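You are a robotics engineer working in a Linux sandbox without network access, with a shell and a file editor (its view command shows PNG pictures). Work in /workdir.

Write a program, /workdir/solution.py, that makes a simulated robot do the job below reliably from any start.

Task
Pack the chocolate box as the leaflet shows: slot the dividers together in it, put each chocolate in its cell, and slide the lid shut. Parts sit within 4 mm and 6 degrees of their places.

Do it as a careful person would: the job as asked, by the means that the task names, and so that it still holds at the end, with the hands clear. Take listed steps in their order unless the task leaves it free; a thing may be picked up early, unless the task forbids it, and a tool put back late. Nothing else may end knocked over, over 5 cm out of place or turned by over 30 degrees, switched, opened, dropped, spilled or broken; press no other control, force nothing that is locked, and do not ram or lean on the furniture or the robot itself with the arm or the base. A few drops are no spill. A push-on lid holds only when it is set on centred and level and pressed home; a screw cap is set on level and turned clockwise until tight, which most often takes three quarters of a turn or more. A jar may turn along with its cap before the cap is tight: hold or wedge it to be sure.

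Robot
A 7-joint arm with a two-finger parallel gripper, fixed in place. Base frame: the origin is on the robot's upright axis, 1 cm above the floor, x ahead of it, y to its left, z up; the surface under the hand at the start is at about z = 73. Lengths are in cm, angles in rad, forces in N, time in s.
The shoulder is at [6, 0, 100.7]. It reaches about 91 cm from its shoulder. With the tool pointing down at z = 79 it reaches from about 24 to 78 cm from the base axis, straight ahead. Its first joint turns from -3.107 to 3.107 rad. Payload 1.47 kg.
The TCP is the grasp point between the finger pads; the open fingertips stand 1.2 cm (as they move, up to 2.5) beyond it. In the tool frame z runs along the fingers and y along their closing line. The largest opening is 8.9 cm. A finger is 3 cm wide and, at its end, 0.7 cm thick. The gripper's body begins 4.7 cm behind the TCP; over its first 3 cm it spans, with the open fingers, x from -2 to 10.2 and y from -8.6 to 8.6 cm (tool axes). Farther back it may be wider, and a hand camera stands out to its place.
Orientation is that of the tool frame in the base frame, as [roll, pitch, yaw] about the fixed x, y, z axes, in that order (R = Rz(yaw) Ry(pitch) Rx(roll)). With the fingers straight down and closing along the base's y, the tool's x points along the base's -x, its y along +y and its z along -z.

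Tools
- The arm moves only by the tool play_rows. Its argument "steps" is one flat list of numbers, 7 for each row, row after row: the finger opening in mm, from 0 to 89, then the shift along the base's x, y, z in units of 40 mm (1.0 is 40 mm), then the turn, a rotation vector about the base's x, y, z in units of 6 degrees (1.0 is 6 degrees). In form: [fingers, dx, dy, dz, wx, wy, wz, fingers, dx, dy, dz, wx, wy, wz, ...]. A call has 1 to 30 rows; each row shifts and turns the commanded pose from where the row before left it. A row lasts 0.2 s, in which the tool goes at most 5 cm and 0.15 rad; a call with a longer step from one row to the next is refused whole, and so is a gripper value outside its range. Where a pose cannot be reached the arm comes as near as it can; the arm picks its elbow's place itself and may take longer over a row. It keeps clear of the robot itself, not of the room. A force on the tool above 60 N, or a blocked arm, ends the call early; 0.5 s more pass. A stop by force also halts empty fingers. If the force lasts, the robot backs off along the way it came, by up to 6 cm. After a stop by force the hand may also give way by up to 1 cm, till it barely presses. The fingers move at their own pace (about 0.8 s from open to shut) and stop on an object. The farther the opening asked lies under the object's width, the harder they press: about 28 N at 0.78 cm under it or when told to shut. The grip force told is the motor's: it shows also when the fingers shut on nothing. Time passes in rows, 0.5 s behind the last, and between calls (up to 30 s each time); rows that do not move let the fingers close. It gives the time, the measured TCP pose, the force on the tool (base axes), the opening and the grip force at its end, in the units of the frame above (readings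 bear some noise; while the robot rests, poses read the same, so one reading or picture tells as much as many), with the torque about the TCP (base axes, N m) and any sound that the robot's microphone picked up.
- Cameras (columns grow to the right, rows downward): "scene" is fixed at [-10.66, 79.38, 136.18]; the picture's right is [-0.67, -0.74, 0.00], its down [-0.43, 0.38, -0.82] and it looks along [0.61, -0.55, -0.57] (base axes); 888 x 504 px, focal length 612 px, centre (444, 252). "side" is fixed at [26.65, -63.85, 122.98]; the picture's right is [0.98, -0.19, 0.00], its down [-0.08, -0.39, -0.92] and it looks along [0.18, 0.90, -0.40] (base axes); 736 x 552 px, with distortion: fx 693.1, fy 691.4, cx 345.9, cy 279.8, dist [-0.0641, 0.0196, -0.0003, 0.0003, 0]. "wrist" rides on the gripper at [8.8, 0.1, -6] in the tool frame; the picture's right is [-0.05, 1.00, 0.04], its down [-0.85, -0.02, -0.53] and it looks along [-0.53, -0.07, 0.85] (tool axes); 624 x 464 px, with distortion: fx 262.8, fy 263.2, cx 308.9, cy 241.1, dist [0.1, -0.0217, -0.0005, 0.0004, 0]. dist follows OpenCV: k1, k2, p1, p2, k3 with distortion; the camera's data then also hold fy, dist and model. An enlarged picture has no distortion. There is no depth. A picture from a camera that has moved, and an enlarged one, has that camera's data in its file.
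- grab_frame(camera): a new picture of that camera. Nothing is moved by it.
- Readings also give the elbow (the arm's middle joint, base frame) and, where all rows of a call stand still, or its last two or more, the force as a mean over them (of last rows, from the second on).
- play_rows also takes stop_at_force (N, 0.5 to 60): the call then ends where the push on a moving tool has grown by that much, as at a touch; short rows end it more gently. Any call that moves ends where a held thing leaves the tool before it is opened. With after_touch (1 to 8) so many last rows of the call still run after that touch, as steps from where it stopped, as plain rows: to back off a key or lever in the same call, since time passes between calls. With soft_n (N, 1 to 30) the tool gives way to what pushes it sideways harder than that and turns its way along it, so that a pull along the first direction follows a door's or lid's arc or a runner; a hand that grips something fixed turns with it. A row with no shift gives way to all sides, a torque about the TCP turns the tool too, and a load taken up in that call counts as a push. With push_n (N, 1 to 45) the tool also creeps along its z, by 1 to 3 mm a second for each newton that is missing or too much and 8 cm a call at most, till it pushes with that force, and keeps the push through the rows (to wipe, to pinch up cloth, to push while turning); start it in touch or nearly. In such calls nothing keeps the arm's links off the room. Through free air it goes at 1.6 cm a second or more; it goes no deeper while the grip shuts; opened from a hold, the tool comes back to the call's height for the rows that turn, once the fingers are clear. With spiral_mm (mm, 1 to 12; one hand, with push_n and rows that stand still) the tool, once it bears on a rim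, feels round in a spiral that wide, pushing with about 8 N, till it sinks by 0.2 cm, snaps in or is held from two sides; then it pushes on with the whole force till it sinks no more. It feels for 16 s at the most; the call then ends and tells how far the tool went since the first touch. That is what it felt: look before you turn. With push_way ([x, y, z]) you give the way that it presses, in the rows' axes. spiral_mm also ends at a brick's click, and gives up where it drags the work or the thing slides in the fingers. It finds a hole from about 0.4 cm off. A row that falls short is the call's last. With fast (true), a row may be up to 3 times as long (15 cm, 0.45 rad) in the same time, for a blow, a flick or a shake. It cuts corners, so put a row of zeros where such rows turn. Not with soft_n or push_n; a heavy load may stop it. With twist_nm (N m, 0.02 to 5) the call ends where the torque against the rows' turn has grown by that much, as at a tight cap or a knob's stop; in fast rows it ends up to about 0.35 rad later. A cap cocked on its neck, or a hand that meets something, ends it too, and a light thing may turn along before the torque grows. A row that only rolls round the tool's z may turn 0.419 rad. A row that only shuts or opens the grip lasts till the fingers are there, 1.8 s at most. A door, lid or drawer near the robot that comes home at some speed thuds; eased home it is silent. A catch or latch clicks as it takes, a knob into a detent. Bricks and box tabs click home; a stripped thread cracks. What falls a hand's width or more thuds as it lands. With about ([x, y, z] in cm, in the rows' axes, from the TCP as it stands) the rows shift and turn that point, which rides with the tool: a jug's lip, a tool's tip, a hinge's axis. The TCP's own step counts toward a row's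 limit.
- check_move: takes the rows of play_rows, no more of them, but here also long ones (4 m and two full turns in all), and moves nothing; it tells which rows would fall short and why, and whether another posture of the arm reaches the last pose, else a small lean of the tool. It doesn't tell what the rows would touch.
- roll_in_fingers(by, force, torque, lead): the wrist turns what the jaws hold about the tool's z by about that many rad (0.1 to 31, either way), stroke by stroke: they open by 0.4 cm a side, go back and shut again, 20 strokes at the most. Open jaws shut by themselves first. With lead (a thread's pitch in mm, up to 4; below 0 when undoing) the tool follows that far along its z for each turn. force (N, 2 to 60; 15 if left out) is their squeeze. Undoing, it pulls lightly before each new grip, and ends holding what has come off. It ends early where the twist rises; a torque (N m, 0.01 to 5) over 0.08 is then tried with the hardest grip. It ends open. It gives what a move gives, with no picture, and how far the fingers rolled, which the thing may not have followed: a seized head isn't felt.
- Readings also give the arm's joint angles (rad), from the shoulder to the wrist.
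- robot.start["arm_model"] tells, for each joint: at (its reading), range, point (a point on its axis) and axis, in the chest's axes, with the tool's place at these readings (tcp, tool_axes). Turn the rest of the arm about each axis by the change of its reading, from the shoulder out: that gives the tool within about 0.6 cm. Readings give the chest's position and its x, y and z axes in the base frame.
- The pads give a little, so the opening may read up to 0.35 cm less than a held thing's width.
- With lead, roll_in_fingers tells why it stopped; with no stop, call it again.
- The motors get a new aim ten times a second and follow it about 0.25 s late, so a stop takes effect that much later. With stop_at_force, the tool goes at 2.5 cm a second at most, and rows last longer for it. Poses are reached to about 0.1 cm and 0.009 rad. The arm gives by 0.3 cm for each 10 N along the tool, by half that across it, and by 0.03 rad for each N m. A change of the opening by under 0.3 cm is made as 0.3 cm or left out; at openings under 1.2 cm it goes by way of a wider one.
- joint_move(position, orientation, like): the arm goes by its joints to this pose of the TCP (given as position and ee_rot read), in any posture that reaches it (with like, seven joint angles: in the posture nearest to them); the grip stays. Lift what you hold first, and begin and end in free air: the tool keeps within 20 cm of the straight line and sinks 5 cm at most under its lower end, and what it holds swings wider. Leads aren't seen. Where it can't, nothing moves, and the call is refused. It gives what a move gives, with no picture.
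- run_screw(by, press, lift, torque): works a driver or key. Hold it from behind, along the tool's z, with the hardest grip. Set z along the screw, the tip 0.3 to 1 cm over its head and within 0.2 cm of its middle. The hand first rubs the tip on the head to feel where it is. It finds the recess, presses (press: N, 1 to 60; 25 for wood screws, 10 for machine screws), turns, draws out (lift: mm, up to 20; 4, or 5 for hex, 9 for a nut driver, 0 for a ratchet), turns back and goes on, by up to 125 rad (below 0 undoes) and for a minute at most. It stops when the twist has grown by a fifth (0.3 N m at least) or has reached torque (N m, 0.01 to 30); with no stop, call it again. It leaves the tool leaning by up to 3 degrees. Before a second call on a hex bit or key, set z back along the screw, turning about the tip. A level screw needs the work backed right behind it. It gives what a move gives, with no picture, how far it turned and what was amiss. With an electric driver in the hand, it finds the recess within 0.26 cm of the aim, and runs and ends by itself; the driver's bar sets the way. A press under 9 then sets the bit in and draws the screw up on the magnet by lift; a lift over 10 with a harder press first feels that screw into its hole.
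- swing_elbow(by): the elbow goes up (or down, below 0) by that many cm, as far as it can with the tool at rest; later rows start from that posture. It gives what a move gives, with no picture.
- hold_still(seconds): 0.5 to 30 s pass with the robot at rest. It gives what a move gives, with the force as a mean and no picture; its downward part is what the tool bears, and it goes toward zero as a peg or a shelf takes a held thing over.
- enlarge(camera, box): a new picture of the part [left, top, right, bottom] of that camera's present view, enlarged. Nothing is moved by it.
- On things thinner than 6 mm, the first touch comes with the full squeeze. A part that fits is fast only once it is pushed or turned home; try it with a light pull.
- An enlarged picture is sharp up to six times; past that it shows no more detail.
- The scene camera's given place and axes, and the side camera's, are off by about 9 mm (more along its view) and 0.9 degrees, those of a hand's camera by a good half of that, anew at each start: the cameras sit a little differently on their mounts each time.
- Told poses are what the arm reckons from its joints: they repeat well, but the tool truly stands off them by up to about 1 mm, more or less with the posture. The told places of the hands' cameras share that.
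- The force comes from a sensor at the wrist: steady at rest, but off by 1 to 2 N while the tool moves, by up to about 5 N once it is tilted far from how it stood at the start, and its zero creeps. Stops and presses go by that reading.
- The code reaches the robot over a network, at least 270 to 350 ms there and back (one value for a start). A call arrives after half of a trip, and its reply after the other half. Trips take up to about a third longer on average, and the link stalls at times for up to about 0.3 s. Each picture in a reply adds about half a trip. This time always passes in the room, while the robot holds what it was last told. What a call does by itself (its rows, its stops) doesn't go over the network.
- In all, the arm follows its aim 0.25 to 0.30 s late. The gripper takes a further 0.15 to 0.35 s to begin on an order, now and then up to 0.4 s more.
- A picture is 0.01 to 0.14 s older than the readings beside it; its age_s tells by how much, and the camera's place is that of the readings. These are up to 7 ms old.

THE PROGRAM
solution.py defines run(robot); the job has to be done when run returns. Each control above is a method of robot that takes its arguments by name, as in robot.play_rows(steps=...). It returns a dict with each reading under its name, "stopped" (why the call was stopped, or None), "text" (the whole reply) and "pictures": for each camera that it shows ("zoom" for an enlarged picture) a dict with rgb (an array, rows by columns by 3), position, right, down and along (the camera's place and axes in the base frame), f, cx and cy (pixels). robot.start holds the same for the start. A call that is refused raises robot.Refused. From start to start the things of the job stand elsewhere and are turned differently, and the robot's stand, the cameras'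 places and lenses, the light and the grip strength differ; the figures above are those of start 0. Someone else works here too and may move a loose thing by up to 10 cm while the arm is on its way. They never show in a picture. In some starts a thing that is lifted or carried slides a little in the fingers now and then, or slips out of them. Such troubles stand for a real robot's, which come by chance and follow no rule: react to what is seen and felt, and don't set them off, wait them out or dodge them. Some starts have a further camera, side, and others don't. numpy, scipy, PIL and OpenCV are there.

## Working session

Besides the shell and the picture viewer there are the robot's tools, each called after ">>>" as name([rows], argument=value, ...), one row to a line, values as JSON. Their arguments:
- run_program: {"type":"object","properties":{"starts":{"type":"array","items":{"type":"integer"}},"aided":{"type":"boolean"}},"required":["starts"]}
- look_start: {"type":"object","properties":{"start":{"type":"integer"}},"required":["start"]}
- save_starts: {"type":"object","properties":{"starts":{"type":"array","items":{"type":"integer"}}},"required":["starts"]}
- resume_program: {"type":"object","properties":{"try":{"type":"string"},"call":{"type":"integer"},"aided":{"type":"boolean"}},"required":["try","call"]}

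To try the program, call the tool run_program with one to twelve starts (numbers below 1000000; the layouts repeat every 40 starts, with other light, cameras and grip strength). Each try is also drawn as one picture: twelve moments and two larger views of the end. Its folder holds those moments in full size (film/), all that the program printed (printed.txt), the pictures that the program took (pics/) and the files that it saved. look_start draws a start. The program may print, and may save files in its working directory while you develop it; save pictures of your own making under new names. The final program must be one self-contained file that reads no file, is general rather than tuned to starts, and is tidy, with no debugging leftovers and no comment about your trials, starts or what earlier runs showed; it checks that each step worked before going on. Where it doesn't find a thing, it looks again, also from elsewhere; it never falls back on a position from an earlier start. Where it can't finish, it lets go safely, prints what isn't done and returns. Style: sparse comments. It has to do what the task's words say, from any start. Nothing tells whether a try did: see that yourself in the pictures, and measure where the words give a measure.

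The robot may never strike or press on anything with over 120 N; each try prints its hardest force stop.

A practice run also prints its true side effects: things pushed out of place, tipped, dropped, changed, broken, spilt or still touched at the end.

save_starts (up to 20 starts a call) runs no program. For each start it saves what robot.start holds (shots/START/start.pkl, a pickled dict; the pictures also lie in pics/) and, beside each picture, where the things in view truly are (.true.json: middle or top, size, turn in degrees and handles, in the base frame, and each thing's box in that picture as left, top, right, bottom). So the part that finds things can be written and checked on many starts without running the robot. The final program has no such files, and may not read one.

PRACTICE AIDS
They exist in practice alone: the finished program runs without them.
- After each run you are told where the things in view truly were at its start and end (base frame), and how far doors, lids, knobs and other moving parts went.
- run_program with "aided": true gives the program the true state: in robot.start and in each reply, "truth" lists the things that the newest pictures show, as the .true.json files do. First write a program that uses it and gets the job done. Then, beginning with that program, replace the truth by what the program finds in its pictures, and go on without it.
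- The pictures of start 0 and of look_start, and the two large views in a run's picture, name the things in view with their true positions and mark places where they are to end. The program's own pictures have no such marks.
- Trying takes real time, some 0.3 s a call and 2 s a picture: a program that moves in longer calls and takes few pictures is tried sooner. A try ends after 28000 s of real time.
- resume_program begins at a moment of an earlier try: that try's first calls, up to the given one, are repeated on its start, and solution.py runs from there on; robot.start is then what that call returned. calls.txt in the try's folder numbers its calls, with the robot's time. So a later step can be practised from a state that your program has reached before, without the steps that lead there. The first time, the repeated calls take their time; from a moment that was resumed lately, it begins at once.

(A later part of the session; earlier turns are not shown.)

```bash
cd /workdir && cat src/h_sweets.py
```

```text
# ---------------------------------------------------------------- finding chocolates
# A chocolate's frame lies in the middle of its foot. Profiles list radius and height.

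PLATTER = 0.6
CUP = [(1.2, 0), (1.46, 1.1)]
PROFILES = {"dark": [(1.4, 1.55), (1.25, 2.0), (0.9, 2.35), (0.4, 2.56)],
            "gold": [(1.4, 1.75), (0.1, 2.9)],
            "white": [(1.4, 1.8), (1.25, 2.05)],
            "red": [(1.4, 1.85), (1.05, 2.3)]}
RESTING_TILTS = {"dark": (0, 79, 94), "gold": (0, 79, 94, 129), "white": (0, 79, 94, 165), "red": (0, 79, 94, 180)}
GRIP_HEIGHTS = {"dark": 1.22, "gold": 1.33, "white": 1.5, "red": 1.48}


def silhouette(kind, scale, pose, view):
    radii, heights = scale * np.array(CUP + PROFILES[kind]).T
    sight = unit(pose(1.3 * Z) - view.pose.p)
    across = unit(np.cross(sight, view.pose.y))
    outward = ring(0, 1, 28)[:, :2] @ (across, np.cross(sight, across))
    rise = outward @ pose.z
    sideways = outward - rise[:, None] * pose.z
    widest = (np.linalg.norm(sideways, axis=1)[:, None] * radii + rise[:, None] * heights).argmax(1)
    points = pose.p + radii[widest, None] * unit(sideways) + heights[widest, None] * pose.z
    return Outline(points, 0.25 * np.cross(outward, sight), -outward, "tone")


def colour_matches(colours):
    """For each kind, which of the colours that were in view could be its own."""
    r, g, b = colours = colours[np.isfinite(colours).all(1)].T
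    bright = colours.max(0)
    vivid, yellowness = 1 - (colours.min(0) + 5) / (bright + 5), (g - b) / np.maximum(r - b, 1)
    return {"red": (vivid > 0.55) & (yellowness < 0.32) & (r > 55),
            "gold": (vivid > 0.5) & (yellowness > 0.42) & (r > 0.85 * g) & (g > 45),
            "white": (vivid < 0.3) & (g > 110) & (r > 0.85 * g),
            "dark": (vivid < 0.7) & (bright < 125) & (r > 0.95 * b)}


def kind_at(views, pose, scale):
    """The kind of standing chocolate whose colour the views show at this place, if any."""
    spots = np.vstack([pose(scale * ring(1.85 * Z, radius)) for radius in (0.6, 0.85, 1.1, 1.2)])
    matches = colour_matches(np.vstack([view.sample(view.colour, spots) for view in views]))
    if len(matches["red"]) < 25:
        return None
    enough = {"red": 0.2, "gold": 0.35, "white": 0.6, "dark": 0.7}
    kind, share = strongest((kind, matches[kind].mean() / least) for kind, least in enough.items())
    return kind if share > 1 else None


def fit_chocolate(views, kind, scale, pose, heave=0.0, reach=0.8):
    """A chocolate's pose near the given one, and its support."""
    def scene(x):
        return [(view, silhouette(kind, scale, pose.moved(x), view)) for view in views]

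    steps = np.linspace(-reach, reach, 21)
    shifts = lattice(steps, steps, np.arange(-heave, heave + 0.01, 0.2))
    strength = np.mean([edge_strength(*pair, shifts) for pair in scene(0)], 0)
    pose = pose.moved(shifts[strength.argmax()])
    best = adjust(scene, (0.2, 0.2, heave / 2), (0.2, 0.15))
    if DEBUG: STRENGTH.append(strength.max())
    return pose.moved(best), support(scene(best), 0.1, 0.2) * min(1.0, strength.max() / 0.65)


def round_things(views, centre, radius, scale):
    """Poses on the centre's level under the round things of a chocolate's size, the clearest first."""
    plan, grain = Plan(centre, radius + 2, 0.16), 0
    for view in views:
        colour = cv2.GaussianBlur(plan.picture(view, view.colour, centre[2] + 1.3 * scale), (0, 0), 1.0)
        dy, dx = np.gradient(colour, axis=(0, 1))
        xx, xy, yy = (dx * dx).sum(2), (dx * dy).sum(2), (dy * dy).sum(2)
        grain = grain + np.nan_to_num(np.dstack([xx - yy, 2 * xy]) / (xx + yy + 25)[..., None])
    angles = np.arange(60) * 6 * DEG
    circle = Outline(1.45 * scale * toward(angles), None, toward(2 * angles))
    peaks = plan.peaks(plan.match(np.float32(grain), circle), 24, 1.5)
    return [Pose(plan.ground[at] + centre[2] * Z) for at in peaks]


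def chocolates_in(views, centre, radius, scale, heave=0.0):
    """Pairs of kind and pose of the chocolates that stand round the centre, at about its height."""
    found = []
    for pose in round_things(views, centre, radius, scale):
        kind = kind_at(views, pose, scale)
        if kind and norm(pose.p - centre) < 1.5 * radius:
            pose, score = fit_chocolate(views, kind, scale, pose, heave)
            if DEBUG>1: print(kind,'%.2f'%score,end=' | ')
            whole = all(view.shows(ring(pose(Z), 1.5)).all() for view in views)
            new = all(norm(pose.p - other.p) > 2 for _, other in found)
            if score > 0.7 and whole and new and kind_at(views, pose, scale) == kind:
                found.append((kind, pose))
    return found


def skin(views, profile, scale, pose):
    """The colours of the body with this profile, where it faces the cameras."""
    radial, points, normals = ring(0, 1, 20), [], []
    for (low, high), share in itertools.product(itertools.pairwise(np.array(profile)), (0.3, 0.7)):
        radius, height = low + share * (high - low)
        outward, upward = unit(high - low)[::-1] * (1, -1)
        points.append(pose(scale * (radius * radial + height * Z)))
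        normals.append((outward * radial + upward * Z) @ pose.R.T)
    points, normals = np.vstack(points), np.vstack(normals)
    return np.vstack([view.sample(view.colour, points)[(unit(view.pose.p - points) * normals).sum(1) > 0.25]
                      for view in views])


def likeness(views, kind, scale, pose):
    """Near 1 where the views show a dark cup and a top of the kind's colour."""
    cup = colour_matches(skin(views, [(0, 0)] + CUP, scale, pose))
    top = colour_matches(skin(views, [(1.4, 1.2)] + PROFILES[kind] + [(0, PROFILES[kind][-1][1])], scale, pose))
    return math.prod(np.mean(np.append(matches, [0.8] * 10)) for matches in (cup["dark"], top[kind]))


def fit_tumbled(views, kind, scale, middle):
    """The kind, pose and support of a chocolate that may lie any way up about this middle."""
    def scene(x):
        return [(view, silhouette(kind, scale, guess.nudged(x) @ foot, view)) for view in views]

    foot, steps, guesses, fits = Pose(-scale * PROFILES[kind][-1][1] / 2 * Z), np.arange(-3, 4) * 0.13, [], []
    shifts = lattice(steps, steps, (-0.6, -0.3, 0, 0.3))
    for degrees in RESTING_TILTS[kind]:
        for way in ring(0, 1, 18 if degrees % 180 else 1):
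            guess = Pose(middle, turn(degrees * DEG * way))
            strength = np.mean([edge_strength(*pair, shifts) for pair in scene(np.zeros(6))], 0)
            guess = guess.moved(shifts[strength.argmax()])
            guesses.append((strength.max() + likeness(views, kind, scale, guess @ foot) + (degrees == 0), guess))
    for _, guess in sorted(guesses, key=lambda pair: -pair[0])[:7]:
        best = adjust(scene, (0.2, 0.2, 0.2, *[0.15 * math.sin(guess.tilt)] * 2, 0), (0.25, 0.2, 0.15))
        pose = guess.nudged(best) @ foot
        strength = np.mean([edge_strength(*pair, np.zeros((1, 3))) for pair in scene(best)])
        score = strength * math.sqrt(likeness(views, kind, scale, pose) * support(scene(best), 0.07, 0.2))
        fits.append((kind, pose, score * (1.15 if pose.z[2] > 0.9 else 1)))
    if DEBUG: STRENGTH.append(fits)
    return strongest(fits)


def tumbled_in(views, centre, radius, scale, ignored):
    """Pairs of kind and pose of the chocolates round the centre, any way up, the clearest first."""
    fits = []
    for spot in round_things(views, centre, radius, scale)[:16]:
        middle = spot(1.3 * scale * Z)
        disc = np.vstack([ring(middle, size) for size in (0.4, 0.8, 1.0, 1.2)])
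        matches = colour_matches(np.vstack([view.sample(view.colour, disc) for view in views]))
        if not ignored(middle) and matches["dark"].sum() > 0.12 * len(disc) * len(views):
            kinds = [kind for kind in ("red", "gold") if matches[kind].mean() > 0.04] or ("white", "dark")
            fits.append(strongest(fit_tumbled(views, kind, scale, middle) for kind in kinds))
    fits.sort(key=lambda found: -found[-1])
    note('tumbled', [(kind, math.acos(pose.z[2] * 0.999) // DEG, score) for kind, pose, score in fits])
    return [(kind, pose) for kind, pose, score in fits if score > (0.5 if kind == "dark" else 0.35)]
```

```bash
cd /workdir && sed -n 1,500p src/k_steps.py
```

```text
# ---------------------------------------------------------------- the steps

class Stock:
    """Where to look first for parts of one sort: where one slipped out, then where they were."""

    def __init__(self, bench):
        self.bench, self.spot, self.lost = bench, None, None

    def places(self):
        if self.lost is not None:
            yield self.lost
            self.lost = None
        if self.spot is not None:
            yield self.spot


class Step:
    """A piece of the job: `act` works at it and `done` looks whether it is finished."""

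    name, tries = "", 6

    def __init__(self, bench, stock=None):
        self.bench, self.arm, self.eyes, self.scale = bench, bench.arm, bench.eyes, bench.scale
        self.stock, self.attempt = stock or Stock(bench), 0

    def run(self):
        for self.attempt in range(self.tries + 1):
            try:
                if self.attempt and self.done():
                    return
                if self.attempt < self.tries:
                    self.act()
            except Trouble as trouble:
                print(f"{self.name}: {trouble}.")
                note('at', self.arm.pose.p, self.arm.reply['time'], self.arm.reply['stopped'])
                if isinstance(trouble, Slipped) and self.bench.source:
                    self.stock.lost = flat(self.arm.pose.p) + (self.arm.table + 1.5) * Z
                    self.bench.let_go(self.bench.source[1])
                self.bench.put_back()
        raise Trouble("it did not work after several attempts")

    def make_room(self):
        """Checks each new place of the box, and moves the box if it cannot be worked on there."""
        bench = self.bench
        if bench.station is None or norm(bench.box.p - bench.station) > 2:
            with suppress(Trouble):
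                PlaceBox(bench).run()
            bench.station = bench.box.p


def bare_table(view, plan, box, scale, taken):
    """Each grid point's distance from anything but the table top and the box."""
    colour = np.log(cv2.GaussianBlur(plan.picture(view, view.colour, box.p[2]), (0, 0), 0.8) + 8)
    tint = np.dstack([colour[..., 0] - colour[..., 1], colour[..., 2] - colour[..., 1], colour[..., 1]])
    beyond = (abs(box.inv()(plan.ground)) - scale * BOX_HALF)[..., :2].max(2)
    usual = np.nanmedian(tint[(beyond > 2) & (beyond < 7)], 0)
    bare = (abs(tint - usual + (0, 0, 0.15)) < (0.06, 0.06, 0.4)).all(2)
    bare = ndimage.median_filter(bare, 3) | (beyond < 1.8)
    bare[plan.index(taken)] = False
    return ndimage.distance_transform_edt(np.pad(bare, 1))[1:-1, 1:-1] * plan.cell


class PlaceBox(Step):
    """Moves the box, only if need be: to where the arm can fill and shut it, or back to where it stood."""

    name, tries = "Making room", 3

    def __init__(self, bench, home=None, keep_off=NO_LOAD):
        super().__init__(bench)
        self.home, self.keep_off = home, keep_off

    def awkward(self, box):
        def at(x, yaws):
            return min(self.arm.effort(box @ Pose(vec(x, 0, 8), pointing_down(yaw))) for yaw in yaws)

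        across = math.pi / 2, -math.pi / 2
        lid = min(at(10, [yaw]) + at(31, [yaw]) for yaw in across)
        astray = 0 if self.home is None else norm(box.p - self.home)
        return lid if math.isinf(lid) else lid + at(-7, across) + at(0, (0, math.pi)) + max(0, astray - 1)

    def done(self):
        return self.awkward(self.bench.box) < 4

    def act(self):
        bench, arm = self.bench, self.arm
        if self.done():
            return
        arm.asked = WIDE
        goal, grip, lift = self.choose(self.eyes.look_from(ring(bench.box.p, 40), 42))
        bench.look_at_box()
        note('moving box', goal.p - bench.box.p, wrap(goal.yaw - bench.box.yaw) / DEG, lift)
        bench.hover(bench.box @ grip, 1.9)
        if not bench.track_box(self.eyes.look()):
            raise Trouble("the box is no longer where it was")
        bench.take(bench.box @ grip, BOX_WALL * self.scale)
        try:
            arm.line(arm.pose.moved(lift * Z), 1.0)
            arm.line((goal @ grip).moved(lift * Z), 1.2)
            arm.feel(goal @ grip, 6, 0.3)
        finally:
            held = arm.pose @ grip.inv()
            bench.box = level(flat(held.p) + arm.table * Z, held.yaw)
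            bench.let_go(1.9)
            bench.look_at_box()

    def choose(self, view):
        """The nearest easy place for the box, the grip on its wall and how high to lift it."""
        box, scale = self.bench.box, self.scale
        plan = Plan(box.p, 30, 0.3)
        free = bare_table(view, plan, box, scale, self.keep_off)
        foot = scale * BOX_HALF * lattice(np.linspace(-1, 1, 15), np.linspace(-1, 1, 9))
        walls = [pair for side in (1, -1) for pair in grips(scale * vec(0, side * 4.975, 3.55), BOX_WALL)]
        places = []
        for shift, degrees in itertools.product(lattice(range(-12, 13, 2), range(-12, 13, 2)), range(-140, 141, 10)):
            goal = level(box.p + shift, box.yaw + degrees * DEG)
            room = free[plan.index(goal(foot))].min()
            if room > 0.8:
                cost = 0.1 * norm(shift) + (norm(shift) > 4.5) + abs(degrees) / 60 + max(0, 1.8 - room)
                places.append((cost, goal))
        options = []
        for cost, goal in sorted(places, key=lambda place: place[0]):
            if options and cost > min(option[0] for option in options):
                break
            cost += self.awkward(goal)
            if math.isfinite(cost):
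                way = [box.blend(goal, share) for share in np.linspace(0, 1, 11)]
                clear = min(free[plan.index(pose(foot))].min() for pose in way) > 0.6
                options += [(cost + 2 * (not clear) + lean + self.arm.effort(*(pose @ grip for pose in way[::2])) / 3,
                             (goal, grip, 0.7 if clear else 4.8)) for lean, grip in walls if lean < 1.6]
        return cheapest(options, "there is no room to turn the box")


class Divider(Step):
    """Takes a divider off the block and pushes it down between the box's ribs."""

    tries = 9

    def __init__(self, bench, stock, length, x):
        super().__init__(bench, stock)
        self.length = length
        self.name = "The long divider" if length == LONG else f"Short divider {SLOTS.index(x) + 1}"
        self.seat = level(self.scale * vec(x, 0, BOX_FLOOR + DIVIDER_HIGH), 0 if length == LONG else math.pi / 2)
        self.in_slot, self.tried, self.awkward = None, [], False

    def done(self):
        view = self.bench.look_at_box(self.slant())
        seat, fits = self.bench.box @ self.seat, []
        for height, pitch in itertools.product(np.arange(0, 2.9, 0.4), (0, -1.4, 1.4)):
            guess = seat.nudged(vec(0, 0, height, 0, pitch / self.length, 0))
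            pose, score = fit(divider_top(self.length, ends=False), self.scale, guess, [view],
                              (0, 0, 0.3, 0, 0.08, 0), (0.25, 0.2, 0.15, 0.1))
            fits.append((score * min(1.0, 1.5 * shine([view], pose, 0.8 * self.length)), pose))
        score, pose = max(fits, key=lambda pair: pair[0])
        self.in_slot = pose if score > 0.5 else None
        note(self.name, score, pose.p[2] - seat.p[2], pose.tilt, level=2)
        return score > 0.5 and pose.p[2] - seat.p[2] + abs(pose.x[2]) * self.length / 2 < 0.28

    def slant(self):
        """Looking across the divider shows how high it stands."""
        outward = self.bench.box.R.T @ toward(self.arm.bearing(self.bench.box.p))
        return 0.55 * self.seat.y * (1 if self.seat.y @ outward > 0 else -1)

    def act(self):
        if self.in_slot is not None:
            return self.press()
        self.make_room()
        stock = self.stock
        stock.find(self.length)
        try:
            fallen = [face for length, face in stock.fallen if length == self.length]
            options = self.options(stock.standing)
            if fallen and (self.bench.in_box(fallen[0].p) or not options):
                grip = Fallen(self, stock.examine(self.length, fallen[self.attempt % len(fallen)])).fetch()
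            else:
                grip = self.fetch(*cheapest(options, "no divider can be gripped"))
            self.insert(grip)
        except Trouble:
            stock.across = None
            raise

    def seats(self, grip):
        seat = self.bench.box @ self.seat
        return [(self.arm.effort(pose @ grip, self.bench.above(pose @ grip, CARRY)), pose)
                for pose in (seat, seat.reversed())]

    def grips(self, depths):
        """The grips on the faces with which the divider can be put in its slot, with their costs."""
        spots = (2.3, -2.3, 0, 6.7, -6.7) if self.length == LONG else (2.2, -2.2, 0)
        for x, depth in itertools.product(spots, depths):
            for lean, grip in grips(vec(x * self.scale, 0, -depth), DIVIDER_THICK):
                cost = min(cost for cost, _ in self.seats(grip))
                if math.isfinite(cost):
                    yield cost + lean + (depth < 1) + 0.4 * abs(abs(x) - 2.2) + 0.7 * (x * grip.x[0] > 0), grip

    def options(self, standing):
        options = []
        for part in (pose for length, pose in standing if length == self.length):
            obstacles = self.stock.obstacles(part)
            misses = sum(norm(part.p - spot) < 0.3 for spot in self.tried)
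            for (cost, grip), opening in itertools.product(self.grips((1.1, 0.6)), (1.3, 0.8)):
                for skew in sorted(range(-20, 21, 4), key=abs):
                    pose = skewed(part @ grip, skew)
                    effort = self.arm.effort(pose, self.bench.above(pose, HOVER))
                    room = finger_room(pose, opening, obstacles)
                    if math.isfinite(effort) and room > 0.05:
                        cost += effort + abs(skew) / 2 + 8 * max(0, 0.35 - room) + 4 * (misses + (opening < 1))
                        options.append((cost, (part, grip, skew, opening)))
                        break
        return options

    def fetch(self, part, grip, skew, opening):
        bench = self.bench
        note('grip', grip.p, grip.tilt / DEG, skew, opening, level=2)
        self.tried.append(part.p)
        bench.hover(skewed(part @ grip, skew), opening)
        view = self.eyes.look(around(part, (self.length / 2, 0), 1))
        part, score = fit(divider_top(self.length), self.scale, part, [view],
                          (0.1, 0.2, 0, 0, 0, 0.03), (0.25, 0.2, 0.15, 0.1))
        score *= min(1.0, 1.5 * shine([view], part, self.length * self.scale))
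        note('hover', score, level=2)
        if score < 0.45:
            raise Trouble("the divider is no longer where it was")
        bench.take(skewed(part @ grip, skew), DIVIDER_THICK * self.scale, slack=0.17 + abs(skew) / 40)
        grip = part.inv() @ skewed(self.arm.pose, -skew)
        self.arm.rise(CARRY, 1.0)
        return grip

    def insert(self, grip):
        bench, scale = self.bench, self.scale
        seat = bench.box.inv() @ cheapest(self.seats(grip), "the slot is out of reach")
        clear = (BOX_TOP - BOX_FLOOR) * scale + 0.5
        for aside, along in ((0, 0), (0, 0), (0.1, 0.1), (-0.1, -0.1), (0.15, -0.2), (-0.15, 0.2)):
            grip = self.in_hand(bench.carry_to_box(seat @ grip, clear), grip)
            goal = bench.box @ seat @ grip.moved(vec(along, aside, 0))
            if self.lower(goal):
                return bench.let_go(1.3)
            note('blocked', self.arm.pose.p - goal.p, self.arm.reply['force'])
        raise Trouble("the divider does not go between the ribs")

    def lower(self, goal):
        """Goes just past the rim, the ribs' tops and the notches in turn; False if one of them bears."""
        arm, scale = self.arm, self.scale
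        for height, tolerance in ((BOX_TOP - BOX_FLOOR, 0.06), (DIVIDER_HIGH, 0.045), (DIVIDER_HIGH / 2, None)):
            if tolerance:
                ready = goal.moved((height * scale + 0.35) * Z)
                arm.play(arm.steps(arm.pose, ready, 2.0))
                arm.settle(ready, tolerance, self.length / 2)
            free = arm.weigh()
            if arm.feel(goal.moved((height * scale - 0.45) * Z), 5, 0.3) or arm.weigh() - free > 0.9:
                return False
            note('lower', height, arm.pose.p - goal.p, arm.reply['force'][2] - free)
        arm.feel(goal.moved(-0.1 * Z), 6, 0.3)
        note('gap', arm.pose.p - goal.p, arm.reply['force'], level=2)
        return True

    def in_hand(self, view, grip):
        """The grip as it is now, since the divider may have slid."""
        expected = self.arm.pose @ grip.inv()
        part, score = held_divider(view, self.bench.from_afar(), self.length, self.scale, expected, grip(2 * Z))
        note('in hand', score, expected.inv()(part.p), turn_of(expected.R.T @ part.R), level=2)
        if self.arm.opening < 0.12:
            raise Slipped("the divider is no longer in the fingers")
        return part.inv() @ self.arm.pose if score > 0.5 else grip

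    def press(self):
        """Presses a divider that stands high in its slot with the shut fingertips."""
        bench, arm, top = self.bench, self.arm, self.in_slot
        x = math.copysign(min(abs(top.x[2]) * 30, 0.25 * self.length), top.x[2])
        seat = bench.box @ self.seat
        poses = [(lean, seat @ grip) for lean, grip in grips(x * X, 0, np.arange(4) * math.pi / 2)]
        pose = cheapest([(3 * lean + arm.effort(pose), pose) for lean, pose in poses], "the slot is out of reach")
        arm.asked = 0
        arm.travel(bench.above(pose, CARRY))
        arm.feel(pose.moved(-0.4 * Z), 15, 0.3)


class Fallen:
    """Gets a fallen divider between the pads; one that lies flat is first laid on the box's wall."""

    def __init__(self, step, face):
        self.step, self.bench, self.arm, self.face = step, step.bench, step.arm, face
        self.width, self.half = step.scale * DIVIDER_HIGH, step.scale * step.length / 2
        self.stood = Pose(vec(0, self.width, -DIVIDER_THICK) / 2, turn(-X * 90 * DEG))
        self.obstacles = np.vstack([step.stock.obstacles(face), step.stock.block])
        self.holds = list(step.grips([1.2]))

    def fetch(self):
        options = self.scoops(self.face, self.obstacles) if self.face.y[2] > 0.6 else []
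        if not options:
            options = self.scoops(self.lay_on_wall(), None)
        grip, pose, opening = cheapest(options, "the divider is out of reach")
        arm, start = self.arm, pose.moved(-1.7 * pose.z)
        self.bench.hover(start, opening)
        if arm.feel(start, 4.5) or arm.feel(pose, 4.5, 0.3):
            raise Trouble("the fingers met something on the way down")
        arm.jaws(0)
        note('scoop', arm.opening, arm.reply['force'], arm.pose.p - pose.p, pose.tilt / DEG)
        upright = level(self.face.p + (self.width - 1.5) * Z, self.face.yaw)
        self.bench.source = min(upright @ grip, upright.reversed() @ grip, key=arm.effort), opening
        arm.play(arm.steps(arm.pose, arm.pose.moved(2.8 * Z - 0.8 * pose.z), 0.3))
        arm.rise(CARRY, 1.0)
        note('scooped', arm.opening)
        if arm.opening < 0.12:
            raise Slipped("the fingers did not get hold of the part")
        return grip.moved(0.3 * (opening - 1.3) * Z)

    def scoops(self, face, obstacles):
        """Grips on the faces in which the fingers come in aslant and the divider turns to follow them."""
        options = []
        for (cost, grip), skew in itertools.product(self.holds, range(-40, 41, 10)):
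            pose = face @ self.stood @ Pose(-0.75 * Z, turn(X * skew * DEG)) @ grip.moved(0.75 * Z)
            opening = 1.3 + abs(skew) / 45
            if pose.z[2] < -0.6 and (obstacles is None or finger_room(pose, opening, obstacles) > 0):
                cost += self.arm.effort(pose.moved(2 * Z), self.bench.above(pose, CARRY))
                options.append((cost + abs(skew) / 10 + 12 * grip.tilt, (grip, pose, opening)))
        return [option for option in options if math.isfinite(option[0])]

    def rests(self):
        """Places on the box's walls, with the top edge jutting out, and the costs of the new grip there."""
        box = self.bench.box
        walls = [(x, side * 5.05, (1 - side) * math.pi / 2) for x in (0, -4, 4) for side in (1, -1)]
        for x, y, yaw in walls + [(-9.5, 0, math.pi / 2)]:
            rest = level(self.step.scale * vec(x, y, BOX_TOP + DIVIDER_THICK), yaw)
            room = np.linalg.norm(flat(self.obstacles - (box @ rest)(9 * Y)), axis=1).min()
            cost = min((cost for cost, _ in self.scoops(box @ rest, None)), default=math.inf)
            yield cost + max(0, 6 - room) + abs(x) / 20, rest

    def edge_grips(self):
        """Grips across the divider's height, with the fingertips as level as the pads allow."""
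        bench, rests, options = self.bench, list(self.rests()), []
        for x in np.arange(0.6 - self.half, self.half - 0.5, 0.7):
            for lean, grip in grips(vec(x, 0, -0.6), self.width):
                skew = np.clip(math.asin((self.face @ grip).y[2]) / DEG, -12, 12)
                pose = skewed(self.face @ grip, skew).moved(-abs(skew) / 40 * Z)
                room = finger_room(pose.moved(0.3 * Z), self.width + 0.7, self.obstacles)
                if room > 0:
                    cost = (self.arm.effort(pose, bench.above(pose, HOVER)) + 12 * abs(pose.x[2])
                            + 0.3 * (lean + abs(x)) + 6 * max(0, 0.6 - room))
                    options += [(cost + more + self.arm.effort(bench.above(bench.box @ rest @ grip, CARRY)),
                                 (pose, skew, rest)) for more, rest in rests]
        return [option for option in options if math.isfinite(option[0])]

    def lay_on_wall(self):
        bench, arm = self.bench, self.arm
        options = [] if self.step.awkward else self.edge_grips()
        self.step.awkward = bool(options)  # until the grip has held
        if not options:
            self.free()
            raise Trouble("the divider had to be moved clear")
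        pose, skew, rest = cheapest(options, "")
        bench.hover(pose, self.width + 0.7)
        bench.take(pose.moved(-0.5 * Z), self.width, self.width - 0.6,
                   short=1.2 + abs(skew) / 40 + 1.5 * abs(pose.x[2]))
        grip = self.face.inv() @ skewed(arm.pose, -skew)
        grip = grip.moved(-grip.p[1] * Y)
        note('rest', rest.p, grip.p, skew)
        arm.rise(CARRY, 1.0)
        self.step.awkward = False
        bench.carry_to_box(rest @ grip)
        goal = bench.box @ rest @ grip
        arm.settle(bench.above(goal, HOVER), 0.06, self.half)
        arm.feel(goal.moved(-0.3 * Z), 3, 0.3)
        note('laid', arm.pose.p - goal.p, arm.reply['force'], arm.opening)
        bench.let_go(self.width + 0.7)
        self.step.stock.lost = (bench.box @ rest).p
        return bench.box @ rest

    def room(self, shift):
        """How good a place the divider would have, moved by this much: clear of things, yet near the box."""
        spots = self.face(lattice(vec(0, -0.7, 0.7) * self.half, (0,))) + shift
        clear = np.linalg.norm(flat(self.obstacles - spots[:, None]), axis=2).min(1)
        return np.minimum(clear, 4).mean() - 0.05 * norm(spots[0] - self.bench.box.p)

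    def free(self):
        """Moves the divider to where there is more room: a flat one is drawn, any other pushed."""
        bench, arm, face = self.bench, self.arm, self.face
        if face.tilt < 0.2 and face.p[2] < arm.table + 1.2:
            shift = max(4 * toward(face.yaw + np.arange(8) * 45 * DEG), key=self.room)
            roomy = np.linalg.norm(flat(self.obstacles - face.p - shift), axis=1).min() > 3
            return bench.drag(face(lattice(vec(0, -0.5, 0.5) * self.half, (0,))), shift, roomy * 50 * DEG)
        pose, shift = cheapest(self.pushes(), "the divider cannot be got at")
        bench.hover(pose, 0)
        arm.settle(bench.above(pose, HOVER), 0.07, 4)
        arm.feel(pose, 3)
        arm.feel(arm.pose.moved(shift), 8)
        note('pushed', shift, arm.pose.p - pose.p, arm.reply['stopped'])

    def pushes(self):
        """Pushes that topple a divider standing on its head, or else shift it along and off the block."""
        bench, face = self.bench, self.face
        high = face(math.copysign(self.width / 2, face.y[2]) * Y) - 0.5 * Z
        beneath = np.linalg.norm(flat(self.step.stock.block - face.p), axis=1) < 2.6
        on_block = beneath.sum() > 20 and abs(face.x[2]) < 0.07
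        far = 12 if on_block else 5
        if on_block:
            high[2] = max(high[2] - 0.4, self.arm.table + BLOCK_TOP * bench.scale + 0.14)
        if face.y[2] < -0.7:
            pushes = [(high + x * face.x, -unit(flat(face.z)), 5) for x in (0, 1 - self.half, self.half - 1)]
        else:
            pushes = [(high - side * self.half * face.x + y * flat(face.p - high), side * unit(flat(face.x)), far)
                      for side in (1, -1) for y in (0.3, 0, 1, 2)[:2 if on_block else 4]]
        for (spot, way, far), yaw in itertools.product(pushes, (90, -90, 0, 180)):
            passed = self.obstacles - np.arange(far + 1)[:, None, None] * way
            for lean, pose in grips(spot - 2.3 * way, 0, [heading(way) + yaw * DEG]):
                if lean < 1.1 and finger_room(pose, 0, passed).min() > 0:
                    effort = self.arm.effort(pose, pose.moved(far * way), bench.above(pose, HOVER))
                    yield effort + 2 * lean + (yaw % 180 == 0) - self.room((far - 1.5) * way), (pose, far * way)


class DividerStock(Stock):
    """The dividers that are not yet in their slots."""

    def __init__(self, bench):
        super().__init__(bench)
        self.across, self.standing, self.fallen, self.block = None, [], [], NO_LOAD

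    def spots(self):
        bench = self.bench
        yield from self.places()
        for views in bench.surveys():
            known = [(bench.box.p, 13)] + [(spot, 13) for spot in (lid_spot(bench, views), sweets_spot(bench, views))
                                           if spot is not None]
            yield from clutter(views, bench.box.p, bench.arm.table, known)[:2]

    def find(self, length):
        bench = self.bench
        bench.arm.asked = WIDE
        for spot in self.spots():
            if bench.arm.radius(spot) < 92 and self.look(spot, length):
                if spot is not self.lost:
                    self.spot = np.mean([pose.p for _, pose in self.standing + self.fallen], 0)
                self.across = self.standing[0][1].y if self.standing and not self.fallen else None
                return
        raise Trouble("no such divider is to be seen")

    def look(self, spot, length):
        """Tells whether there is such a divider; fallen ones are looked for once anything is amiss."""
        bench, table = self.bench, self.bench.arm.table
        across = toward(bench.arm.bearing(spot) + 0.9) if self.across is None else self.across
        radius = 18 if spot is self.lost else 14
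        views = bench.eyes.look_twice(spot, radius, across=across)
        if self.across is None:
            views.append(bench.eyes.look_from(ring(spot, radius), 27, 0.3 * np.cross(across, Z)))
        found = dividers_in(views, spot, 16, table, bench.scale, [length, SHORT, SHORT, SHORT])
        self.standing, self.fallen = [pair for pair in found if not bench.in_box(pair[1].p)], []
        if length not in dict(self.standing) or self.across is None and self.spot is not None:
            self.add_fallen(views, spot, 16)
        note('dividers', len(self.standing), [(n, f.p, f.y[2], f.x[2]) for n, f in self.fallen], level=2)
        return length in dict(self.standing + self.fallen)

    def add_fallen(self, views, spot, radius):
        bench = self.bench
        found = fallen_in(views, spot, radius, bench.arm.table, bench.scale)
        self.fallen = [(length, face) for length, face in found if face.y[2] < 0.92]
        for length, face in self.fallen:
            self.standing = [(size, pose) for size, pose in self.standing
                             if (abs(face.inv()(pose.p)) > (length / 2, 1.9, 0.8)).any()]
            for view in views:
                view.hide(around(face, bench.scale * vec(length, DIVIDER_HIGH) / 2, 0.35, -0.1))
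        wood = woodwork(views, spot, bench.arm.table)
        self.block = wood[~bench.in_box(wood)]

    def examine(self, length, face):
        """The fallen divider as views from right across it show it."""
        eyes = self.bench.eyes
        views = eyes.look_twice(face.p, 13, 22, unit(np.cross(Z, face.x)), 0.45)
        self.add_fallen(views + [eyes.look_from(ring(face.p, 13), 22)], face.p, 6)
        note('examined', [(n, f.p, f.y[2], f.x[2]) for n, f in self.fallen])
        return cheapest([(norm(pose.p - face.p), pose) for size, pose in self.fallen if size == length],
                        "the fallen divider cannot be made out")

    def obstacles(self, wanted):
        """Points on the box and on the other dividers."""
        outlines = [shape(length).at(pose, self.bench.scale)
                    for shape, found in ((divider_top, self.standing), (divider_face, self.fallen))
                    for length, pose in found if pose is not wanted]
        return np.vstack([outline.points for outline in outlines] + [self.bench.box_points()])


def sweets_spot(bench, views, kind=None):
    """The middle of the chocolates that the overview shows outside the box."""
    height = bench.arm.table + PLATTER * bench.scale
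    found = [pair for view in views
             for pair in chocolates_in([view], view.on_level([view.centre * (1, 0.8)], height)[0], 34, bench.scale)]
    spots = np.array([pose.p for sort, pose in found if sort in ((kind,) if kind else ("red", "gold"))
                      and not bench.in_box(pose.p, 1)]).reshape(-1, 3)
    if not len(spots):
        return None
    near = np.linalg.norm(spots[:, None] - spots, axis=2) < 18
    return spots[near[near.sum(1).argmax()]].mean(0)


def lid_spot(bench, views):
    height = bench.arm.table + 1.4
    lid, score = strongest(lid_in([view], view.on_level([view.centre * (1, 0.8)], height)[0], 34, bench.scale)
                           for view in views)
    return lid.p if score > 0.65 else None


class Platter(Stock):
```

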